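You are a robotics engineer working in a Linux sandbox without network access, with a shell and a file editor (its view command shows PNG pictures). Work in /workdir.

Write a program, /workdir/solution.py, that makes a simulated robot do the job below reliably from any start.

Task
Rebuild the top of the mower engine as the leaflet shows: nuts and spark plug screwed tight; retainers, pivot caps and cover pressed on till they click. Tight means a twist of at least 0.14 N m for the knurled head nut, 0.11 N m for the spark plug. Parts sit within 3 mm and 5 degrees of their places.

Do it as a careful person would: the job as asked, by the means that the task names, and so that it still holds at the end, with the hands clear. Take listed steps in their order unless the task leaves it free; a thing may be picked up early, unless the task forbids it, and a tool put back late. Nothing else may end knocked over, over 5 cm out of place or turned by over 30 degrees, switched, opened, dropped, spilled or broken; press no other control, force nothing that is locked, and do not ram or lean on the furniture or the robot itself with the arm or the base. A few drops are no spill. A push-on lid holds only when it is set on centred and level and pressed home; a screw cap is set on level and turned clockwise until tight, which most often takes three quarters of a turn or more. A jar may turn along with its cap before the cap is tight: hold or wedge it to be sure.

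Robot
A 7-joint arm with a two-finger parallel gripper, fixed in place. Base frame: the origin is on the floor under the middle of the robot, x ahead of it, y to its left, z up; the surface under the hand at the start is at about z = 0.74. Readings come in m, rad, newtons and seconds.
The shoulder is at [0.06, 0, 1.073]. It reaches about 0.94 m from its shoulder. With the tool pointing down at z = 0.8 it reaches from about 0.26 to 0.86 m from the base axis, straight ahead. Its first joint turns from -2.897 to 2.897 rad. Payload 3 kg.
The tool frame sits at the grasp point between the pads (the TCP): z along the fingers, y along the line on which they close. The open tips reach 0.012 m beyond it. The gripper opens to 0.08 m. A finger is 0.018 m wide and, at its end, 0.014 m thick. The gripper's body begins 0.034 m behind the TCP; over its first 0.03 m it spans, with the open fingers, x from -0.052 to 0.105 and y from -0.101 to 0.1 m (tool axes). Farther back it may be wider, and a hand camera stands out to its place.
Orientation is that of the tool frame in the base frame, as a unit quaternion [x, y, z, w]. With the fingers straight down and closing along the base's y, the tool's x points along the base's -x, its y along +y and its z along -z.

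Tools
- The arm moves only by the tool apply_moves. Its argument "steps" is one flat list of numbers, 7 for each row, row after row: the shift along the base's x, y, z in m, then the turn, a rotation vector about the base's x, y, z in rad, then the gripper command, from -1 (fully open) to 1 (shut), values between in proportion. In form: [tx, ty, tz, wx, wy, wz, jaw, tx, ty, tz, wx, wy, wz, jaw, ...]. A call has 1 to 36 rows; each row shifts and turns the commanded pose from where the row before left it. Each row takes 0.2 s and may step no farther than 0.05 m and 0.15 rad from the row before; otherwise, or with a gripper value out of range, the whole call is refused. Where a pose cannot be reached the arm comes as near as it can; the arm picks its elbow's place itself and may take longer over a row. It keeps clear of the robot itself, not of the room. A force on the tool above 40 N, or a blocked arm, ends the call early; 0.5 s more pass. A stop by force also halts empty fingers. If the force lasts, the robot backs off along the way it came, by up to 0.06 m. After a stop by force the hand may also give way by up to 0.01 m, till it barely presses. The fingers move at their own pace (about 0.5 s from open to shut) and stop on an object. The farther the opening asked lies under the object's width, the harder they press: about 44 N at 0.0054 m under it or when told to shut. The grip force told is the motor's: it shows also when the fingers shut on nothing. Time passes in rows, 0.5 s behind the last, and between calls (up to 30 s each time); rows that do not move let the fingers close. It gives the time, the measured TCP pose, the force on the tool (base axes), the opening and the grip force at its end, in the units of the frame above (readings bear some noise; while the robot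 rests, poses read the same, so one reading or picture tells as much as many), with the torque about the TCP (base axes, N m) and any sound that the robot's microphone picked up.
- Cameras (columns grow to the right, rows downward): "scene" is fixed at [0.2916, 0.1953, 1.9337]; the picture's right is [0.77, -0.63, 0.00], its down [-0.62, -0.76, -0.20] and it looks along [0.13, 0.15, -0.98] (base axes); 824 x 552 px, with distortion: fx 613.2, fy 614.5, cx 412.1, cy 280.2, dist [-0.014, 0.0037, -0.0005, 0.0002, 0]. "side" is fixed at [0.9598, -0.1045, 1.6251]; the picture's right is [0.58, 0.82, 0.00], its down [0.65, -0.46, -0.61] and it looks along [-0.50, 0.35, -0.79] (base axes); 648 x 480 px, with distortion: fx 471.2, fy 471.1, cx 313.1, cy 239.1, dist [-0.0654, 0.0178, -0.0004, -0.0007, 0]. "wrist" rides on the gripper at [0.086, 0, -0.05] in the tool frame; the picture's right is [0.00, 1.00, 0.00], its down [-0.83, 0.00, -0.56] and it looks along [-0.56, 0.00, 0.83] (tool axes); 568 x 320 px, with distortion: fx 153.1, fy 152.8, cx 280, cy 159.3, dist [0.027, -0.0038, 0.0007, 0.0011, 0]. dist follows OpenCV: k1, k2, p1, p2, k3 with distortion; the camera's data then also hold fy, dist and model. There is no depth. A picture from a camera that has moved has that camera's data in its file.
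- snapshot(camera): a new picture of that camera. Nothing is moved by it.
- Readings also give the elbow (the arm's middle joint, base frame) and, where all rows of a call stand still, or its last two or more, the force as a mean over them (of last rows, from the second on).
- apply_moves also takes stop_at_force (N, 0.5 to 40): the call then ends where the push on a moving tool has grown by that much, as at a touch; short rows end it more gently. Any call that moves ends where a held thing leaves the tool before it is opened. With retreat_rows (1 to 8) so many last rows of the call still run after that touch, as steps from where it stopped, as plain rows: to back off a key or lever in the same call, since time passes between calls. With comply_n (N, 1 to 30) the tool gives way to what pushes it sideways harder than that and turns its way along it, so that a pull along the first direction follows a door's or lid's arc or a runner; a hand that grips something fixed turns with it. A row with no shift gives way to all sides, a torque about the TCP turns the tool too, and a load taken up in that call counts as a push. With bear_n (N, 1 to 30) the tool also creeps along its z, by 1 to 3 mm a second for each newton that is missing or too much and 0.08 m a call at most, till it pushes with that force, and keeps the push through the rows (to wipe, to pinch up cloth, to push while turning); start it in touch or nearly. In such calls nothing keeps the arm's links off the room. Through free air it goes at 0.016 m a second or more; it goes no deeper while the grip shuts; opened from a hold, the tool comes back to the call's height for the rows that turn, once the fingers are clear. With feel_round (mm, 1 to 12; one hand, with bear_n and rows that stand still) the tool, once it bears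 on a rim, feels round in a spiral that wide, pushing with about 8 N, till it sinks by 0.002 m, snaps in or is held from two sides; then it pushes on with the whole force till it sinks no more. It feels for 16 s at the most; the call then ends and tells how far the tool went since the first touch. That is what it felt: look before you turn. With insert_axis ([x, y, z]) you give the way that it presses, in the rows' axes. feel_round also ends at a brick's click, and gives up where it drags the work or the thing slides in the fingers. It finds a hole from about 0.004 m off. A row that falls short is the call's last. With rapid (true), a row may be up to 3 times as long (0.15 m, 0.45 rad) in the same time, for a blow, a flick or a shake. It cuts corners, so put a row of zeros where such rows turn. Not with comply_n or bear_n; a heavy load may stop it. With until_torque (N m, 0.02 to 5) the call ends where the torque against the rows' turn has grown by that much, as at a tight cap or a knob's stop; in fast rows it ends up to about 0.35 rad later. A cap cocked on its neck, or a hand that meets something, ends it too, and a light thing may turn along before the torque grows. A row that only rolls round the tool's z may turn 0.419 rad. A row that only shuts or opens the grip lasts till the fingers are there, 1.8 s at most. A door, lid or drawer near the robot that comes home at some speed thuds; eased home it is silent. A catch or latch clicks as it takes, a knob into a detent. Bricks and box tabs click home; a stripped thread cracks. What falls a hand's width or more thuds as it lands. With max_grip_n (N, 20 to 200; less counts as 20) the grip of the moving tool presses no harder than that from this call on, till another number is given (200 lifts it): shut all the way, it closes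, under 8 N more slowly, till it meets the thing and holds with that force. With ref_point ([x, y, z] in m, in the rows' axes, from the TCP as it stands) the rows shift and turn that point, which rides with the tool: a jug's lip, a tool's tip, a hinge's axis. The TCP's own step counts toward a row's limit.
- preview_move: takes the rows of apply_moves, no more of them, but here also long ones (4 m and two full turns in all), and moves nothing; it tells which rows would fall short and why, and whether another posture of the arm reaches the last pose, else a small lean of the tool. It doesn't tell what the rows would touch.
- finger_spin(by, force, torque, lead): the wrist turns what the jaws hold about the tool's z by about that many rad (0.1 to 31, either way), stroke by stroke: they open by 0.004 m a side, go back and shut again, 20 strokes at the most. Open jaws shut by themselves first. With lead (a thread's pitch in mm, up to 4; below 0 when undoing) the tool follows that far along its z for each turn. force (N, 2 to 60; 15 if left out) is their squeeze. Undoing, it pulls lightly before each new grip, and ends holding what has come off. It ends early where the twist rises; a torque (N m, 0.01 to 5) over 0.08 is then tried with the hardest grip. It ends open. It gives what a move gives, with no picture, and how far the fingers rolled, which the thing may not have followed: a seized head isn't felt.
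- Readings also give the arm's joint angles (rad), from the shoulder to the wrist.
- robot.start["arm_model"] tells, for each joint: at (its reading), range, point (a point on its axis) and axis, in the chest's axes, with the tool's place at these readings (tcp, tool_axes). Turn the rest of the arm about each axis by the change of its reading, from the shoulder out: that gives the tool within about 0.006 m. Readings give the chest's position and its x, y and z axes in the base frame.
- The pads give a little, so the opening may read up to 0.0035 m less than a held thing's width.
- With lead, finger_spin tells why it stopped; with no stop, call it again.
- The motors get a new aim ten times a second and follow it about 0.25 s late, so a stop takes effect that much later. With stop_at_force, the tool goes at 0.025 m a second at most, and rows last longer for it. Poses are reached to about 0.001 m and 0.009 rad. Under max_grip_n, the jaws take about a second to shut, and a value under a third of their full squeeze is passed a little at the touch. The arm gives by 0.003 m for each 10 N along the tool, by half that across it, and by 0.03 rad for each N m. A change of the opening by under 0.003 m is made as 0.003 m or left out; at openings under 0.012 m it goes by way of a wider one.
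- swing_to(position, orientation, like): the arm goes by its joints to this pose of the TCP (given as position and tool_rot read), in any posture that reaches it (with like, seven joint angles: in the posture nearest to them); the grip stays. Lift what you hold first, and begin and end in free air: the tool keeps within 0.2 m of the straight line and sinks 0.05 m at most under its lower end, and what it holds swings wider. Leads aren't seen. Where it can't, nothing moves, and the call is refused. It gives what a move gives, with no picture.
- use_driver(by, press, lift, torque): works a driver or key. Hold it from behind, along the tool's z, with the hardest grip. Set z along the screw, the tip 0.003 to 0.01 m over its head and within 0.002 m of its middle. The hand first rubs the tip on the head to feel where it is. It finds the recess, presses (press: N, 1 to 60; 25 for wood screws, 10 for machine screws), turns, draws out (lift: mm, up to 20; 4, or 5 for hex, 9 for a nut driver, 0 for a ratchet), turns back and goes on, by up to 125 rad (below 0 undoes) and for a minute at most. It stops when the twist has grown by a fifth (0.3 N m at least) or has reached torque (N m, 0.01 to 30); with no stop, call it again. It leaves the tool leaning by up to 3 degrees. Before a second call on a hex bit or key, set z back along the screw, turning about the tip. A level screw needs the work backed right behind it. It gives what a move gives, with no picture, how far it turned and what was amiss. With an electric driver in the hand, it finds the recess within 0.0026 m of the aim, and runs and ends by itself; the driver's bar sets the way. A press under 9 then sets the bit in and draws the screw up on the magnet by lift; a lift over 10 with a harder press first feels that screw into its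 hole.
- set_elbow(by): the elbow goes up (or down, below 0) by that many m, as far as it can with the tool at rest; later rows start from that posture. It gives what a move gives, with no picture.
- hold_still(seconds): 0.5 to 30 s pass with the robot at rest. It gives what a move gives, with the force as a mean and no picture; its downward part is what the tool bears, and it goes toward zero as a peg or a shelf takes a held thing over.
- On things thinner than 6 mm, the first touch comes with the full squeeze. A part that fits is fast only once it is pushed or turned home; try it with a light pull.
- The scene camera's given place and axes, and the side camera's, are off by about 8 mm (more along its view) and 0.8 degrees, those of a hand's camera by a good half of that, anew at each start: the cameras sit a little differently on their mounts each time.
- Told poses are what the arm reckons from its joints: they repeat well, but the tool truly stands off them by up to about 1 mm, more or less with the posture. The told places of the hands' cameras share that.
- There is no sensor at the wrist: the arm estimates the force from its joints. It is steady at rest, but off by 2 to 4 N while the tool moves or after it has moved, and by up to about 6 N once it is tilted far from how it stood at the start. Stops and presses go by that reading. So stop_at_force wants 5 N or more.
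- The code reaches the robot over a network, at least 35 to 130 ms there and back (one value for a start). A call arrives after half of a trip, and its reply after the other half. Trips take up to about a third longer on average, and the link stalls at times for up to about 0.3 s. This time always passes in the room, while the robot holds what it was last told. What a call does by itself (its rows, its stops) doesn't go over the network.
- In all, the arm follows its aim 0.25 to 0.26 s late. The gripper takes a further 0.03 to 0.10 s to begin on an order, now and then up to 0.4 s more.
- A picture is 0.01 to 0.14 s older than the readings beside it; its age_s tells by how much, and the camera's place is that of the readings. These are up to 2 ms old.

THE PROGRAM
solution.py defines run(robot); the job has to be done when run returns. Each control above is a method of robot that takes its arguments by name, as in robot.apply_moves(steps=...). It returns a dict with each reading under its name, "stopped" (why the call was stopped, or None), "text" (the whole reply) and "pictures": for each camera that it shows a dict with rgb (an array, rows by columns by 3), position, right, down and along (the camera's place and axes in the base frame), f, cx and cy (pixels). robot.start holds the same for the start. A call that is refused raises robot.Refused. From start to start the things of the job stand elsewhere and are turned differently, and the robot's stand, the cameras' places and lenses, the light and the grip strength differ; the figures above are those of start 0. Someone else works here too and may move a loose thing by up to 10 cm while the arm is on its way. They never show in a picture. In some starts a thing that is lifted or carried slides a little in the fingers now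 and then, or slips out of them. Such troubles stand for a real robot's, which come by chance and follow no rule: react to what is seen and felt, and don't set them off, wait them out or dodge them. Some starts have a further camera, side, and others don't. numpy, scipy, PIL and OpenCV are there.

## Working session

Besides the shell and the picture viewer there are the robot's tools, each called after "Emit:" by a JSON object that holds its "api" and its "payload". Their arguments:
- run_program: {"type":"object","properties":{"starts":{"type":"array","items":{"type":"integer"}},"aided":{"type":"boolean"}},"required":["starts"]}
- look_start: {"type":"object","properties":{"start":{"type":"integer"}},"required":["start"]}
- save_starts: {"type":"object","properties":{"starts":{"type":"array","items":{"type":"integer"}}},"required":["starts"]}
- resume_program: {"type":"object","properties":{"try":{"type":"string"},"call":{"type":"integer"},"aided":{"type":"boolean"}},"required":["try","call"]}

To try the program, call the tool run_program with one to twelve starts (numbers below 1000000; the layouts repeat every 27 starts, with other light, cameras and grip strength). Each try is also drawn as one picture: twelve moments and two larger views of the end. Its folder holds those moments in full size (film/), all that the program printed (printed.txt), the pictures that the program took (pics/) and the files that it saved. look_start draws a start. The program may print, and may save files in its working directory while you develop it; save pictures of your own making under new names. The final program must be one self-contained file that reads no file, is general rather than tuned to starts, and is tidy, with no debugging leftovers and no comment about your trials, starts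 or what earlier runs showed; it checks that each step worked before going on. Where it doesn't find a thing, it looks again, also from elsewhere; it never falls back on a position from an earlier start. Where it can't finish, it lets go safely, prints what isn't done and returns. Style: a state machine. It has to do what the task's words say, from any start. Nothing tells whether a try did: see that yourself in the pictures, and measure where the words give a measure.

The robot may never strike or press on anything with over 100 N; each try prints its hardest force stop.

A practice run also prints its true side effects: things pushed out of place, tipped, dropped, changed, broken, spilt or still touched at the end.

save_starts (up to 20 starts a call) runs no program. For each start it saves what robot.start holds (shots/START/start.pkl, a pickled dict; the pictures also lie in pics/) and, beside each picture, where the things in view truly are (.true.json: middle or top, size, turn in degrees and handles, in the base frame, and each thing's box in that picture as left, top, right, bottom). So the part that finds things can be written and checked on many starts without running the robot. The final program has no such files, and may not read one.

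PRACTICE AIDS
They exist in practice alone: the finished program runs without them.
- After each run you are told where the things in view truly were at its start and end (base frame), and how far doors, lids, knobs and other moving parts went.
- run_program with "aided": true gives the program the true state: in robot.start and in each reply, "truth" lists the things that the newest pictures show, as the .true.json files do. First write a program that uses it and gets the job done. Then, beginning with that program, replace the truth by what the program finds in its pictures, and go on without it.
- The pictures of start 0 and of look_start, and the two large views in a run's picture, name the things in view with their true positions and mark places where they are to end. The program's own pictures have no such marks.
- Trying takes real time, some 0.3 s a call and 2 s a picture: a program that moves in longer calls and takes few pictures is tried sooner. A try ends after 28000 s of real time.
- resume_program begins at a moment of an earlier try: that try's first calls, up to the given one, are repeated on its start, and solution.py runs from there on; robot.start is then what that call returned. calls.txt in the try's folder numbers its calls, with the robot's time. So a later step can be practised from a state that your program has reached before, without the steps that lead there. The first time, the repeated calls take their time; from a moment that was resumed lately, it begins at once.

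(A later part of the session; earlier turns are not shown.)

```bash
cd /workdir; cat src/i_bench.py; cat src/k_job.py
```

```text
# ------------------------------------------------------------------------------------------------
# The bench: what stands where, and how the arm gets about, looks, picks up and puts down
# ------------------------------------------------------------------------------------------------

# Places on the table, in the engine's frame, from above which it is looked over.
SURVEYS = ([(0, 170), (190, 130), (380, 20), (220, -100), (-150, -120), (-380, 0), (-200, 110)],
           [(-110, 180), (110, 190), (320, 170), (450, -90), (160, 0), (30, -170), (-170, -10),
            (-330, -120), (-400, 140)])


class Bench:
    way_back = (); scenes = ()  # DEVONLY
    def __init__(self, robot):
        self.arm = Arm(robot)
        self.chain = self.arm.chain
        self.level, self.deck, self.table = TABLE_GUESS, None, None
        self.fixed, self.loose, self.mounted = [], [], []
        self.kept_free = []             # (centres, radii) of balls within which nothing is put down
        self.load = self.grasp = None   # the thing in the hand, in the tool's frame, and its grasp
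        self.care = 6.0
        self.way_back = []              # the poses through which the hand last came down

    @property
    def things(self):
        return self.fixed + self.loose + self.mounted

    @property
    def planner(self):
        return Planner(self.chain, self.level, self.things, self.care)

    @property
    def pace(self):
        """Millimetres for each row: a load goes slowly, lest it be flung off the table if it slips."""
        return 20.0 if self.load else 40.0

    @property
    def knows_all(self):
        return not any(self.lacks(kind) for kind in (ROD, *LOOSE))

    def all_of(self, kind):
        return [thing for thing in self.things if thing.kind.proper is kind]

    def lacks(self, kind):
        """How many of the kind are not accounted for."""
        return max(kind.count - len(self.all_of(kind)), 0)

    def above(self, goal):
        """How far (mm) the tool is above a pose."""
        return (self.arm.pose.p[2] - goal.p[2]) / MM

    def sweep(self, path, gap):
        """(centres, radii) of balls that cover the hand and the arm along a path, and some more."""
        balls = hand_balls(gap, 6)
        centres, radii = self.chain.arm_balls(self.chain.solve(path, 0.0)[0])
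        return [(np.array([pose.points(balls[:, :3]) for pose in path]), balls[:, 3] + 4), (centres, radii + 14)]

    def in_the_way(self, solids):
        return any(room(solids, centres, radii).min() < 0 for centres, radii in self.kept_free)

    # Getting about

    def rise(self):
        """Goes up to where the arm can swing freely, if need be by feeling back the way it came."""
        arm = self.arm
        for pose in [arm.aim, *self.way_back]:
            if pose is not arm.aim and arm.touch(pose, 12, 0):
                break
            spot = self.planner.way_up(arm.pose, arm.joints, arm.gap, self.load)
            if spot:
                arm.glide(*spot.way, step=self.pace)
            if spot or pose in self.way_back[-1:]:
                self.way_back = []
                return
        raise Trouble("there is no free way up")

    def swing(self, top, joints, splits=2):
        """Swings to a pose above everything; in stages if the robot finds no way at one go."""
        arm = self.arm
        if abs(arm.joints - joints).max() < 0.1:
            arm.glide(top, step=self.pace)
            return
        if arm.swing(top, joints):
            return
        note("swing refused", a=arm.joints, b=joints)
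        if not splits:
            raise Trouble("the arm finds no way to swing")
        middle = (arm.joints + joints)[None] / 2
        p, R, _, _ = self.chain.forward(middle)
        height = max(p[0, 2], top.p[2], arm.pose.p[2]) + 40 * MM
        stage = Pose(np.r_[self.chain.shoulder[:2], height] + 0.6 * heading(self.chain.azimuth(p[0])),
                     pointing(bearing(R[0])))
        self.swing(stage, self.chain.solve([stage], 0.0)[0][0], splits - 1)
        self.swing(top, joints, splits - 1)

    def get_clear(self):
        """Backs the hand out after a trouble; returns the load, as last held, if that is lost."""
        arm, lost = self.arm, None
        if self.load and (arm.dropped or arm.gap < self.grasp.width / 3):
            lost = Thing(self.load.kind, arm.pose @ self.load.pose)
            self.load = self.grasp = None
        if not self.load and (arm.reply["grip_force"] > 3 or arm.opening < arm.gap - 2):
            arm.grip(arm.gap + 8)
        back = UP if self.load else -arm.pose.R[:, 2]
        arm.touch(arm.pose.shifted(45 * MM * back), 20, 0)
        return lost

    def reaching(self, pose, p):
        """The pose at another place, turned as the arm turns to get there."""
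        return Pose(p, turn(UP, self.chain.azimuth(p) - self.chain.azimuth(pose.p)) @ pose.R)

    def carry_low(self, goal):
        """Takes the load toward a point low over the table, as far as there is ample room."""
        arm, planner = self.arm, self.planner
        short = 190 if goal[2] > arm.aim.p[2] + 100 * MM else 0
        for lift in (0, 45):
            start, far = arm.aim.raised(lift), apart(arm.aim.p, goal) - short
            if far < 50:
                return
            end = self.reaching(start, start.p + far * MM * unit((goal - start.p) * [1, 1, 0]))
            path = between(arm.aim, start, 12, 0.1) + between(start, end, 12, 0.1)
            spare, joints = planner.rate(path, arm.gap, (), self.load, arm.joints)
            free = np.flatnonzero(np.minimum.accumulate(spare) > np.clip(spare[0] - 1, 0, 15))
            last = next((k for k in free[:7:-3] if planner.way_up(path[k], joints[k], arm.gap, self.load)), None)
            note("carry", lift=lift, far=far, got=12 * (last or 0))
            if last:
                arm.glide(start, path[last], step=self.pace)

    def carry_over(self, top, joints):
        """Turns the load where it is and takes it straight to a pose above everything, if it can."""
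        arm = self.arm
        turned = self.reaching(top, np.r_[arm.aim.p[:2], max(arm.aim.p[2], top.p[2])])
        posture = self.planner.passes(top, joints, [turned], arm.gap, (), self.load)
        note("over", ok=posture is not None, far=apart(top.p, turned.p))
        if posture is not None:
            self.swing(turned, posture)
            arm.glide(top, step=self.pace)
            note("arrived", off=abs(arm.joints - joints).max())

    def travel(self, spot, opening=None):
        arm, way = self.arm, [spot.pose]
        opening = arm.opening if opening is None else opening
        if self.load and self.load.kind is not GASKET:
            self.carry_low(spot.pose.p)
        end = None
        if apart(arm.pose.p, spot.pose.p) < 150:
            end = self.planner.passes(arm.pose, arm.joints, way, max(arm.gap, opening), (), self.load, 10)
        if end is None or abs(end - spot.joints).max() > 0.25 or abs(end - arm.joints).max() > 1.0:
            self.rise()
            if self.load:
                self.carry_over(spot.way[-1], spot.top_joints)
            self.swing(spot.way[-1], spot.top_joints)
            way = spot.way[-2::-1] + way
        arm.opening, self.way_back = opening, [spot.pose, *spot.way]
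        arm.glide(*way, step=self.pace)
        note("drift", planned=spot.joints, got=arm.joints) if abs(arm.joints - spot.joints)[[0, 2]].max() > 0.2 else None

    def view_from(self, poses):
        """A picture from the first of the tool poses that can be reached, or None."""
        spot = self.planner.first(poses, self.arm.gap, self.load)
        if spot is None:
            return None
        self.travel(spot)
        return self.arm.look()

    def view_of(self, target, distance, pitch=-34, yaws=(0, 180)):
        """A picture of a point from above, or from nearer to the robot if that is out of reach."""
        azimuth = self.chain.azimuth(target)
        return self.view_from([self.arm.viewpoint(target - back * MM * heading(azimuth), azimuth + yaw * DEG,
                                                  pitch * DEG, distance)
                               for back in range(0, 300, 30) for yaw in yaws])

    # Looking

    def locate_block(self):
        """Finds the block, and by its known shape how the camera sits on the hand."""
        arm, deck = self.arm, None
        ahead = self.chain.azimuth(arm.pose.p)
        for aside in (0, -50, 50, -100, 100):
            target = np.r_[self.chain.shoulder[:2], self.level] + 0.52 * heading(ahead + aside * DEG)
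            view = self.view_of(target, 520, -30)
            deck = view and find_deck(view, self.level)
            if deck:
                break
        if not deck:
            raise Trouble("the engine block is not in sight")
        self.fixed = [Thing(BLOCK, deck)]
        azimuth = self.chain.azimuth(deck.p)
        views = [self.view_from([arm.viewpoint(deck(0, 10), azimuth + yaw * DEG, (pitch + more) * DEG, distance)
                                 for more in (0, 10, 20)])
                 for yaw, pitch, distance in ((0, -30, 230), (-90, 0, 190), (180, -10, 190), (90, 0, 190), (0, 0, 165))]
        views = [view for view in views if view]
        deck = max((fit(views, deck_drawing, deck.moved(yaw=yaw * DEG), FLAT_ANY_HEIGHT, WIDE_SEARCH, calibrate=True)
                    for yaw in range(0, 360, 90)), key=lambda found: found.match).pose
        deck = self.calibrate(views, deck, FLAT_ANY_HEIGHT)
        tool = Pose(deck(0, 0, 12), pointing(deck.yaw + np.pi))
        spot = self.planner.first([tool.raised(40), tool.spun(np.pi).raised(40)], arm.SHUT)
        if spot is None:
            raise Trouble("the engine block is out of reach")
        self.travel(spot, arm.SHUT)
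        arm.settle(spot.pose.raised(-33), 15)
        if not arm.touch(spot.pose.raised(-48), 5):
            raise Trouble("the fingers did not find the engine block")
        note("deck touch", above=self.above(tool), z=arm.pose.p[2] * 1e3 - 12)
        self.deck = self.calibrate(views, deck.raised(self.above(tool)), FLAT)
        self.level = self.deck(z=-DECK)[2]
        arm.glide(spot.pose)

    def calibrate(self, views, deck, freedom):
        """Fits the deck and the camera's offset on its mount to the views; returns the deck."""
        for reaches in [WIDE_SEARCH] * 3 + [(2, 1.5)]:
            found = fit(views, deck_drawing, deck, freedom, reaches, calibrate=True)
            deck = found.pose
            for view in views:
                view.mount = found.mount
        note("calibrate", match=found.match, mount=found.mount * 1e3, z=deck.p[2] * 1e3)
        if len(views) < 3 or found.match < 0.73:
            raise Trouble("the engine block could not be measured")
        self.arm.mount, self.fixed = found.mount, [Thing(BLOCK, deck)]
        return deck

    def survey(self):
        """Finds all that is still to be mounted; looks from other places if something is missing."""
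        wanted = {kind: kind.count - sum(thing.kind is kind for thing in self.mounted) for kind in LOOSE}
        wanted = {kind: count for kind, count in wanted.items() if count}
        views = []
        for places in SURVEYS:
            views += [self.view_of(self.deck(x, y, -DECK), 410) for x, y in places]
            views = [view for view in views if view]
            if not self.all_of(LEAFLET):
                self.table = Table(views, self.deck, self.chain.shoulder)
                self.fixed += filter(None, [find_leaflet(self.table, self.deck)])
            self.fixed = [thing for thing in self.fixed if thing.kind is not HOLDER]
            stands = self.all_of(STAND) if GASKET in wanted else []
            known = [thing for thing in self.fixed + self.mounted if thing not in stands]
            found = find_things(views, {HOLDER: 1, **wanted}, known, self.table, self.deck.p, 720)
            self.fixed += [thing for thing in found if thing.kind is HOLDER]
            earlier, self.loose = self.loose, [thing for thing in found if thing.kind is not HOLDER]
            for thing in earlier:
                if (thing.kind.proper in wanted and self.lacks(thing.kind.proper)
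                        and all(apart(thing.patch.p, other.patch.p) > 15 for other in found)):
                    self.loose.append(thing)
                    note("kept", thing.kind.name, at=self.deck.local(thing.patch.p))
            if not self.all_of(STAND):
                self.fixed += [Thing(STAND, gasket.pose) for gasket in self.all_of(GASKET)]
            for holder in self.all_of(HOLDER):
                guesses = (rod.pose(z=ROD_LENGTH / 2) for rod in rod_guesses(views, self.things, self.table))
                places = itertools.chain([holder.pose.p], itertools.islice(guesses, 4))
                for rod in itertools.islice(self.find_rods(places), self.lacks(ROD)):
                    self.loose.append(rod)
            if self.all_of(LEAFLET) and self.knows_all:
                return
        for kind in [kind for kind in wanted if kind not in (HEAD, GASKET) for _ in range(self.lacks(kind))]:
            guesses = odd_patches(views, kind, self.things, self.table, self.deck.p, 720)
            self.loose += filter(None, [self.examine(guesses)])

    def view_holder(self):
        """A picture of the rod holder, by which it is measured anew."""
        holder, = self.all_of(HOLDER)
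        view = self.view_of(holder.pose(20, 0, 40), 280, -5, (0, 180, 60, -60))
        found = view and fit([view], holder_drawing, holder.pose, FLAT)
        note("holder", match=found.match, seen=found.seen, moved=holder.pose.local(found.pose.p)) if found else None
        if not found or found.match < 0.6:
            raise Trouble("the rod holder is not where it was")
        holder.pose = found.pose
        return view

    def free_slots(self):
        """The poses in the holder in which no rod is known to stand."""
        slots = [holder.pose.moved(x, 0, 5) for holder in self.all_of(HOLDER) for x in ROD_SLOTS]
        return [slot for slot in slots
                if all(apart(slot.p, thing.pose.p) > 25 for thing in self.loose if thing.kind is ROD)]

    def find_rods(self, places):
        """Yields the rods that are not known yet: those upright in the holder, then any near the places."""
        view = self.view_holder()
        for slot in self.free_slots():
            found = pinpoint_rod(view, slot)
            note("slot", match=found.match, seen=found.seen, lean=slot.local(found.pose.p))
            if found.match > 0.7:
                yield Thing(ROD, found.pose)
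        for place in places:
            yield from filter(None, [self.rod_near(place)])

    def rod_near(self, place):
        """A rod that lies or leans near a place, as seen from three sides, or None."""
        for _ in range(2):
            views = [self.view_of(np.r_[place[:2], self.level + 30 * MM], 240, -10, side + np.array([0, 25, -25]))
                     for side in (-110, 0, 110)]
            views = [view for view in views if view]
< truncated lines 290-373 >
...         closed, _ = planner.rate([thing.pose @ grasp.tool], grasp.width, (thing,), seed=joints)
            note("closing barred", thing.kind.name, spare=closed[0]) if closed[0] <= -1.5 else None
            if closed[0] > -1.5 and (usable is None or usable(grasp)):
                spot = planner.approach(thing, grasp, joints, Thing(thing.kind, grasp.held.inverse()))
                if spot:
                    return grasp, spot
        return None

    def pick(self, thing, choice, usable=None):
        """Picks the thing up with one of the grasps; False if none of them can be made."""
        arm, kind, name, confirmed = self.arm, thing.kind, thing.kind.name, False
        for attempt in range(5):
            if thing.kind is not kind:
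                raise Trouble(f"the {name} does not lie as it did")
            plan = self.plan_pick(thing, choice, usable)
            if plan is None:
                return False
            grasp, spot = plan
            planned = thing.pose @ grasp.tool
            self.travel(spot, grasp.opening)
            strictly = kind is COVER and not attempt    # its outline is much the same any way up
            if not self.sight(thing, strictly) and not confirmed:
                was = thing.pose
                self.search(thing)
                confirmed = attempt > 0 and apart(was.p, thing.pose.p) < 2
                continue
            tool = thing.pose @ grasp.tool
            spare, _ = self.planner.rate([tool], grasp.opening, (thing,), seed=arm.joints)
            off = apart(tool.p, planned.p) + 35 * abs(wrap(bearing(tool.R) - bearing(planned.R)))
            if off < (8 if spare[0] > -1 else 1.5):
                break
        else:
            raise Trouble(f"the {name} keeps moving")
        back = spot.pose.p - planned.p
        arm.settle(tool.shifted(0.6 * back))
        thin = kind is LYING_ROD    # then the fingers feel for the table and close just above it
        deep = tool.raised(-4 * thin)
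        if arm.touch(deep, 8, 7 + 12 * thin) and (self.above(tool) < 4 or arm.touch(deep, 8, 7)) or thin:
            if self.above(tool) > 3:
                raise Trouble(f"the fingers met something on their way to the {name}")
            tool = tool.raised(self.above(tool) + (0.6 if thin else 1))
        arm.settle(tool)
        miss = (thing.pose @ grasp.tool).local(arm.pose.p) * [1, 0, 1]
        arm.grip(arm.SHUT)
        note("grip", name, gap=arm.gap, force=arm.reply["grip_force"], miss=miss, cost=grasp.cost)
        if not max(grasp.width - 3.5, grasp.width / 3) < arm.gap < grasp.width + 3:
            raise Trouble(f"the fingers did not close on the {name} as they should")
        self.loose.remove(thing)
        self.hold(thing.kind, grasp, grasp.held.inverse().shifted(-miss * MM))
        arm.glide(tool.shifted(back), step=15)
        if thing.kind is ROD:
            arm.glide(arm.aim.raised(10))
        return True

    def tip_up(self, thing, usable=None):
        """Tips a fallen thing up by a quarter turn; False if it cannot be taken as it lies."""
        kind = thing.kind
        if not self.pick(thing, tipping_grasps(kind), usable):
            return False
        self.load.kind = kind.righted
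        self.rise()
        thing = self.put_down(lambda there: True)
        self.search(thing)
        if thing.kind is kind:
            raise Trouble(f"the {kind.name} has fallen back")
        return True

    def hold(self, kind, grasp, pose):
        self.load, self.grasp = Thing(kind, pose), grasp

    def let_go(self, opening):
        """Opens the fingers; returns the thing that they held, as it now stands."""
        thing = Thing(self.load.kind, self.arm.pose @ self.load.pose)
        self.load = self.grasp = None
        self.arm.grip(opening)
        return thing

    def free_places(self, kind):
        """Poses on the table with room all round for the kind, the best first."""
        points = self.table.sheet.points[::5, ::5].reshape(-1, 3)
        size, radius = max(kind.half), self.chain.radius(points)
        points = points[(self.table.margin(points) > 45 + size) & (radius > 0.36) & (radius < 0.76)]
        solids = solids_of(self.things)
        low, high = (room(solids, (points + height * MM * UP)[:, None], np.zeros(1), enough)
                     for height, enough in ((5, size + 55.0), (90, 130.0)))
        merit = (low + high / 2 - np.interp(self.chain.radius(points), [0.36, 0.46, 0.64, 0.76], [20, 0, 0, 90])
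                 - 10 * np.linalg.norm(points - self.arm.pose.p, axis=1))
        best = (points[k] for k in np.argsort(-merit) if low[k] > size + 20
                and not self.in_the_way([Solid(Pose(points[k]), *upright(1.5 * size + 10, 0, 2 * size + 15))]))
        for point in itertools.islice(best, 0, 60, 3):
            yield [Pose.flat(*point, self.chain.azimuth(point) + yaw * DEG) @ kind.rest for yaw in range(0, 360, 30)]

    def put_down(self, handy):
        """Sets the load down on the table at a place from which it is handy to take again."""
        arm, kind, held = self.arm, self.load.kind, self.load.pose.inverse()
        grasp = replace(self.grasp, tool=held, held=held)
        for poses in self.free_places(kind):
            planner = self.planner
            spare, joints = planner.rate([pose.raised(4) @ held for pose in poses], grasp.opening, swivel=0.0)
            for k in np.argsort(abs(joints[:, 4:] - [0, 0.9, 0]) @ [1, 2, 0.5]):
                thing = Thing(kind, poses[k])
                spot = spare[k] >= 0 and handy(thing) and planner.approach(
                    Thing(kind, poses[k].raised(4)), grasp, joints[k], self.load)
                if spot:
                    self.travel(spot)
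                    tool = thing.pose @ held
                    arm.settle(tool.raised(16))
                    arm.touch(tool.raised(-1), 5, 8)
                    self.let_go(grasp.opening)
                    self.loose.append(thing)
                    arm.glide(arm.aim.shifted(spot.pose.p - tool.p), step=15)
                    return thing
        raise Trouble(f"there is no room to put the {kind.name} down")


# ------------------------------------------------------------------------------------------------
# The job
# ------------------------------------------------------------------------------------------------

class State(Enum):
    LOCATE = auto()     # find the block and calibrate the camera
    SURVEY = auto()     # find the loose parts
    PREPARE = auto()    # move parts that are in the way now or would be out of reach later
    FETCH = auto()      # take the part for the next step
    MOUNT = auto()      # put it in its place
    FASTEN = auto()     # screw it tight
    CHECK = auto()      # look whether it sits as it should
    RECOVER = auto()    # get clear after a step that did not work
    FINISH = auto()     # let go, get clear and tell what is not done
    DONE = auto()


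class Job(Raker):
    """The state machine that works through the leaflet's steps."""
    detours = 0  # DEVONLY

    PATIENCE = 16       # troubles that are borne within one step

    def __init__(self, robot):
        super().__init__(robot)
        self.steps = list(STEPS)
        self.troubles = self.detours = 0
        self.state = State.LOCATE

    def run(self):
        while self.state is not State.DONE:
            checkpoint(self)
            try:
                self.state = getattr(self, "on_" + self.state.name.lower())()
            except (Trouble, ValueError, LookupError) as trouble:
                print(f"Trouble: {trouble}.")
                note("TROUBLE", trouble, "" if isinstance(trouble, Trouble) else __import__("traceback").format_exc()[-900:])
                self.troubles += 1
                self.state = State.RECOVER if self.troubles <= self.PATIENCE else State.FINISH

    def on_locate(self):
        self.locate_block()
        return State.SURVEY

    def on_survey(self):
        self.survey()
        return State.PREPARE

    def on_prepare(self):
        if self.steps[0].kind is GASKET:
            self.make_room_for_gasket()
        elif self.steps[0].kind is HEAD:
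            self.return_stand()
            self.kept_free = []
            self.clear_corners()
        elif self.steps[0].kind is PLUG:
            self.measure_head()
        return State.FETCH

    def on_fetch(self):
        step = self.steps[0]
        parts = [thing for thing in self.loose if thing.kind.proper is step.kind]
        if not parts:
            raise Trouble(f"no {step.kind.name} is in sight")
        if step.kind is GASKET:
            self.take_gasket(parts[0])
            return State.MOUNT
        for part in parts:
            if part.kind is step.kind and self.pick(part, mounting_grasps(step.kind), self.usable(step)):
                return State.MOUNT
        self.detours += 1
        if self.detours > self.PATIENCE:
            raise Trouble(f"there is no way to take the {step.kind.name} to its place")
        if not (parts[0].kind.righted and self.tip_up(parts[0])):
            self.relocate(parts[0])
        return State.FETCH

    def on_mount(self):
        self.mount(self.steps[0])
        return State.FASTEN

    def on_fasten(self):
        self.fasten(self.steps[0])
        return State.CHECK

    def on_check(self):
        step = self.steps[0]
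        if not self.inspect(step):
            self.mounted.pop()
            self.fast = False
            raise Trouble(f"the {step.kind.name} is not in its place")
        if not self.fast:
            return State.FASTEN
        self.steps.pop(0)
        self.troubles, self.detours, self.fast = 0, 0, False
        return State.PREPARE if self.steps else State.FINISH

    def on_recover(self):
        step, self.care = self.steps[0], 6.0
        lost = self.get_clear()
        if self.deck is None:
            return State.LOCATE
        if lost and lost.kind is step.kind and apart(lost.pose.p, self.base(step)(*step.place)) < 10:
            self.mounted.append(Thing(lost.kind, Pose(self.base(step)(*step.place), lost.pose.level().R)))
        elif lost:
            lost.pose = Pose.flat(*lost.patch.p[:2], self.level, lost.patch.yaw) @ lost.kind.rest
            self.loose.append(lost)
            self.search(lost)
        elif self.load:
            again = self.load.kind is step.kind and self.troubles % 3 and self.usable(step)(self.grasp)
            if again or self.load.kind is GASKET:
                return State.MOUNT
            self.set_aside()
        if len(self.mounted) + len(self.steps) > len(STEPS):
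            return State.CHECK
        return State.PREPARE if self.knows_all and self.troubles % 3 else State.SURVEY

    def on_finish(self):
        arm = self.arm
        with suppress(Trouble):
            if self.steps and self.get_clear() is None and self.load and self.load.kind is not GASKET:
                self.put_down(lambda there: True)
        with suppress(Trouble):
            if self.load:
                arm.touch(arm.aim.raised((self.level - arm.aim.p[2]) / MM), 6, 0)
                self.let_go(arm.gap + 12)
            self.rise()
        print("Not done: " + ", ".join(step.kind.name for step in self.steps) + "."
              if self.steps else "The engine's top is rebuilt.")
        return State.DONE

    def make_room_for_gasket(self):
        """Clears what would be in the way of the scoop, and brings the stand within reach."""
        (gasket,), (stand,) = self.all_of(GASKET), self.all_of(STAND)
        self.slants = [slant for slant in SLANTS if self.plan_mount(STEPS[0], scooped(slant), 1.5)]
        way, hold, slant = self.plan_scoop(stand)
        self.kept_free = self.scoop_room(stand, way, hold, slant)
        for thing in [thing for thing in self.loose if thing is not gasket and self.in_the_way(thing.solids)]:
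            self.relocate(thing)
        if way:
            if not self.measure_gasket(gasket, stand):
                raise Trouble("the gasket has been moved")
            way[0] = stand.pose
            self.stand_moves.append((way, hold))
            self.slide_stand(way, hold)
            gasket.pose = stand.pose.moved(y=20)

    def clear_corners(self):
        """Moves the parts that could not be reached any more once the head is on."""
        ahead = [Thing(HEAD, self.deck.raised(HEAD_TOP)), Thing(PLUG, self.deck.moved(0, PLUG_Y, HEAD_TOP - 12))]
        planner = Planner(self.chain, self.level, self.fixed + ahead)
        for thing in [thing for thing in self.loose if thing.kind not in (HEAD, ROD)]:
            if not self.plan_pick(thing, plain_grasps(thing.kind), planner=planner):
                self.relocate(thing)

    def relocate(self, thing, waiting=()):
        """Moves a thing to a place from which it can be mounted, and first what is in its way."""
        note("relocate", thing.kind.name, at=self.deck.local(thing.pose.p))
        if not self.pick(thing, plain_grasps(thing.kind)):
            self.search(thing)
            if not (self.pick_cornered(thing, waiting, 6.0) or self.pick_cornered(thing, waiting, 2.5)
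                    or self.rake(thing) and self.pick_cornered(thing, waiting, 6.0)):
                raise Trouble(f"the {thing.kind.name} cannot be reached")
        if self.care < 6:
            self.rise()
        self.care = 6.0
        self.set_aside()

    def pick_cornered(self, thing, waiting, care):
        """Picks a thing up by any hold, after moving the loose things that keep the hand from it."""
        choice, self.care = plain_grasps(thing.kind), care
        if self.pick(thing, choice + self.planner.makeshift_grasps(thing)):
            return True
        others = [other for other in self.loose if other.kind is not ROD and other not in (thing, *waiting)]
        planner = Planner(self.chain, self.level, [one for one in self.things if one not in others], care)
        choice += planner.makeshift_grasps(thing)
        plan, self.care = self.plan_pick(thing, choice, planner=planner), 6.0
        if plan is None:
            return False
        grasp, spot = plan
        kept_free = self.kept_free
        path = between(spot.pose, thing.pose @ grasp.tool, 12, 0.1)
        self.kept_free = kept_free + self.sweep(path, grasp.opening) + self.sweep(path[-1:], grasp.width)
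        for other in [other for other in others if self.in_the_way(other.solids)]:
            self.relocate(other, (thing, *waiting))
        self.kept_free, self.care = kept_free, care
        return self.pick(thing, choice)

    def set_aside(self):
        """Puts the load down at a place from which it can be mounted."""
        kind = self.load.kind
        step = next(step for step in self.steps if step.kind is kind.proper)
        holds = tipping_grasps(kind) if kind.righted else list(filter(self.usable(step), mounting_grasps(kind)))
        self.put_down(lambda there: not holds or self.plan_pick(there, holds))


def run(robot):
    Job(robot).run()
```

```bash
cd /workdir; sed -n 286,376p src/i_bench.py
```

```text
        for _ in range(2):
            views = [self.view_of(np.r_[place[:2], self.level + 30 * MM], 240, -10, side + np.array([0, 25, -25]))
                     for side in (-110, 0, 110)]
            views = [view for view in views if view]
            rod = next(rod_guesses(views, self.things, self.table), None)
            if rod is None:
                return None
            was, place = place, rod.pose(z=ROD_LENGTH / 2)
            if apart(was, place) < 60:
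                break
        found = fit_rod([view.without(solids_of(self.loose)) for view in views], rod, FREE)
        note("rod near", match=found.match, seen=found.seen, at=self.deck.local(found.pose(z=63)), tilt=found.pose.tilt / DEG)
        ends = found.pose.points(np.outer([0, ROD_LENGTH], UP))
        ends[ends[:, 2] < self.level + 7 * MM, 2] = self.level + 3 * MM
        return rod_between(*ends) if found.match > 0.5 else None

    def view_near(self, thing):
        """A picture from where the hand is, without the other things."""
        others = [other for other in self.loose if other is not thing and other.kind is not ROD]
        held = [Thing(self.load.kind, self.arm.pose @ self.load.pose)] if self.load else []
        return self.arm.look().without(solids_of(others + held))

    def sight(self, thing, strictly=False):
        """Measures a loose thing from where the hand is; False if it is not where or as it was."""
        view = self.view_near(thing)
        if thing.kind is ROD:
            found, share = pinpoint_rod(view, thing.pose), 1.0
        elif thing.kind is LYING_ROD:
            found, share = fit_rod([view], thing, FLAT), 1.0
        else:
            found = pinpoint([view], thing)
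            share = colour_share(view, Thing(thing.kind, found.pose))
        note("sight", thing.kind.name, match=found.match, seen=found.seen, share=share, moved=apart(found.pose.p, thing.pose.p))
        topples = any(kind.proper is thing.kind.proper for kind in FALLEN)
        if found.match < (0.8 if strictly else 0.65 if share < 0.35 else 0.56 if topples else 0.45):
            return False
        thing.pose = found.pose
        return True

    def search(self, thing):
        """Looks from higher up for a thing that has been moved, and from close by how it lies."""
        proper, place, found = thing.kind.proper, thing.patch.p, None
        view = proper is not ROD and self.view_of(place, 290)
        self.loose.remove(thing)
        if proper is ROD:
            found = next(self.find_rods([place]), None)
        elif view:
            known = [other for other in self.things if not (other.kind is STAND and proper is GASKET)]
            likely = find_things([view], {proper: 1}, known, self.table, place, 300)
            if proper in (HEAD, GASKET):
                found = next(iter(likely), None)
            else:
                odd = odd_patches([view], proper, known + likely, self.table, place, 250)
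                unmoved = (guess for guess in likely if apart(guess.patch.p, place) < 30)
                found = self.examine(likely + odd) or next(unmoved, None)
        if not found:
            raise Trouble(f"the {proper.name} is not where it was")
        note("search", thing.kind.name, moved=apart(found.pose.p, thing.pose.p), at=self.deck.local(found.patch.p), tilt=found.patch.tilt / DEG)
        thing.kind, thing.pose = found.kind, found.pose
        self.loose.append(thing)

    def examine(self, guesses):
        """The guessed thing that a look from close by bears out best, as it is seen to lie, or None."""
        best, least = None, 0.6 if any(guess.kind.round for guess in guesses) else 0.5
        others = solids_of(other for other in self.loose if other.kind is not ROD)
        for guess in guesses[:4]:
            self.loose.append(guess)
            try:
                views = [self.view_of(guess.patch(z=8), 250 if self.load or guess.kind is COVER else 140, -5, yaws)
                         for yaws in ((0, 180, 30, -30, 150, -150), (90, -90, 60, -60, 120, -120))]
            finally:
                self.loose.remove(guess)
            views = [view.without(others) for view in views if view]
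            rating, thing = recognise(views, guess) if views else (0, guess)
            note("examine", guess.kind.name, rating=rating, at=self.deck.local(thing.patch.p))
            if rating > least:
                best, least = thing, rating
            if rating > 0.68:
                break
        return best

    # Picking up and putting down

    def plan_pick(self, thing, choice, usable=None, planner=None):
        """(grasp, spot above it) for the best of the grasps that can be made and used, or None."""
        planner = planner or self.planner
        for grasp, joints in planner.grasps(thing, choice):
            closed, _ = planner.rate([thing.pose @ grasp.tool], grasp.width, (thing,), seed=joints)
            note("closing barred", thing.kind.name, spare=closed[0]) if closed[0] <= -1.5 else None
            if closed[0] > -1.5 and (usable is None or usable(grasp)):
                spot = planner.approach(thing, grasp, joints, Thing(thing.kind, grasp.held.inverse()))
```

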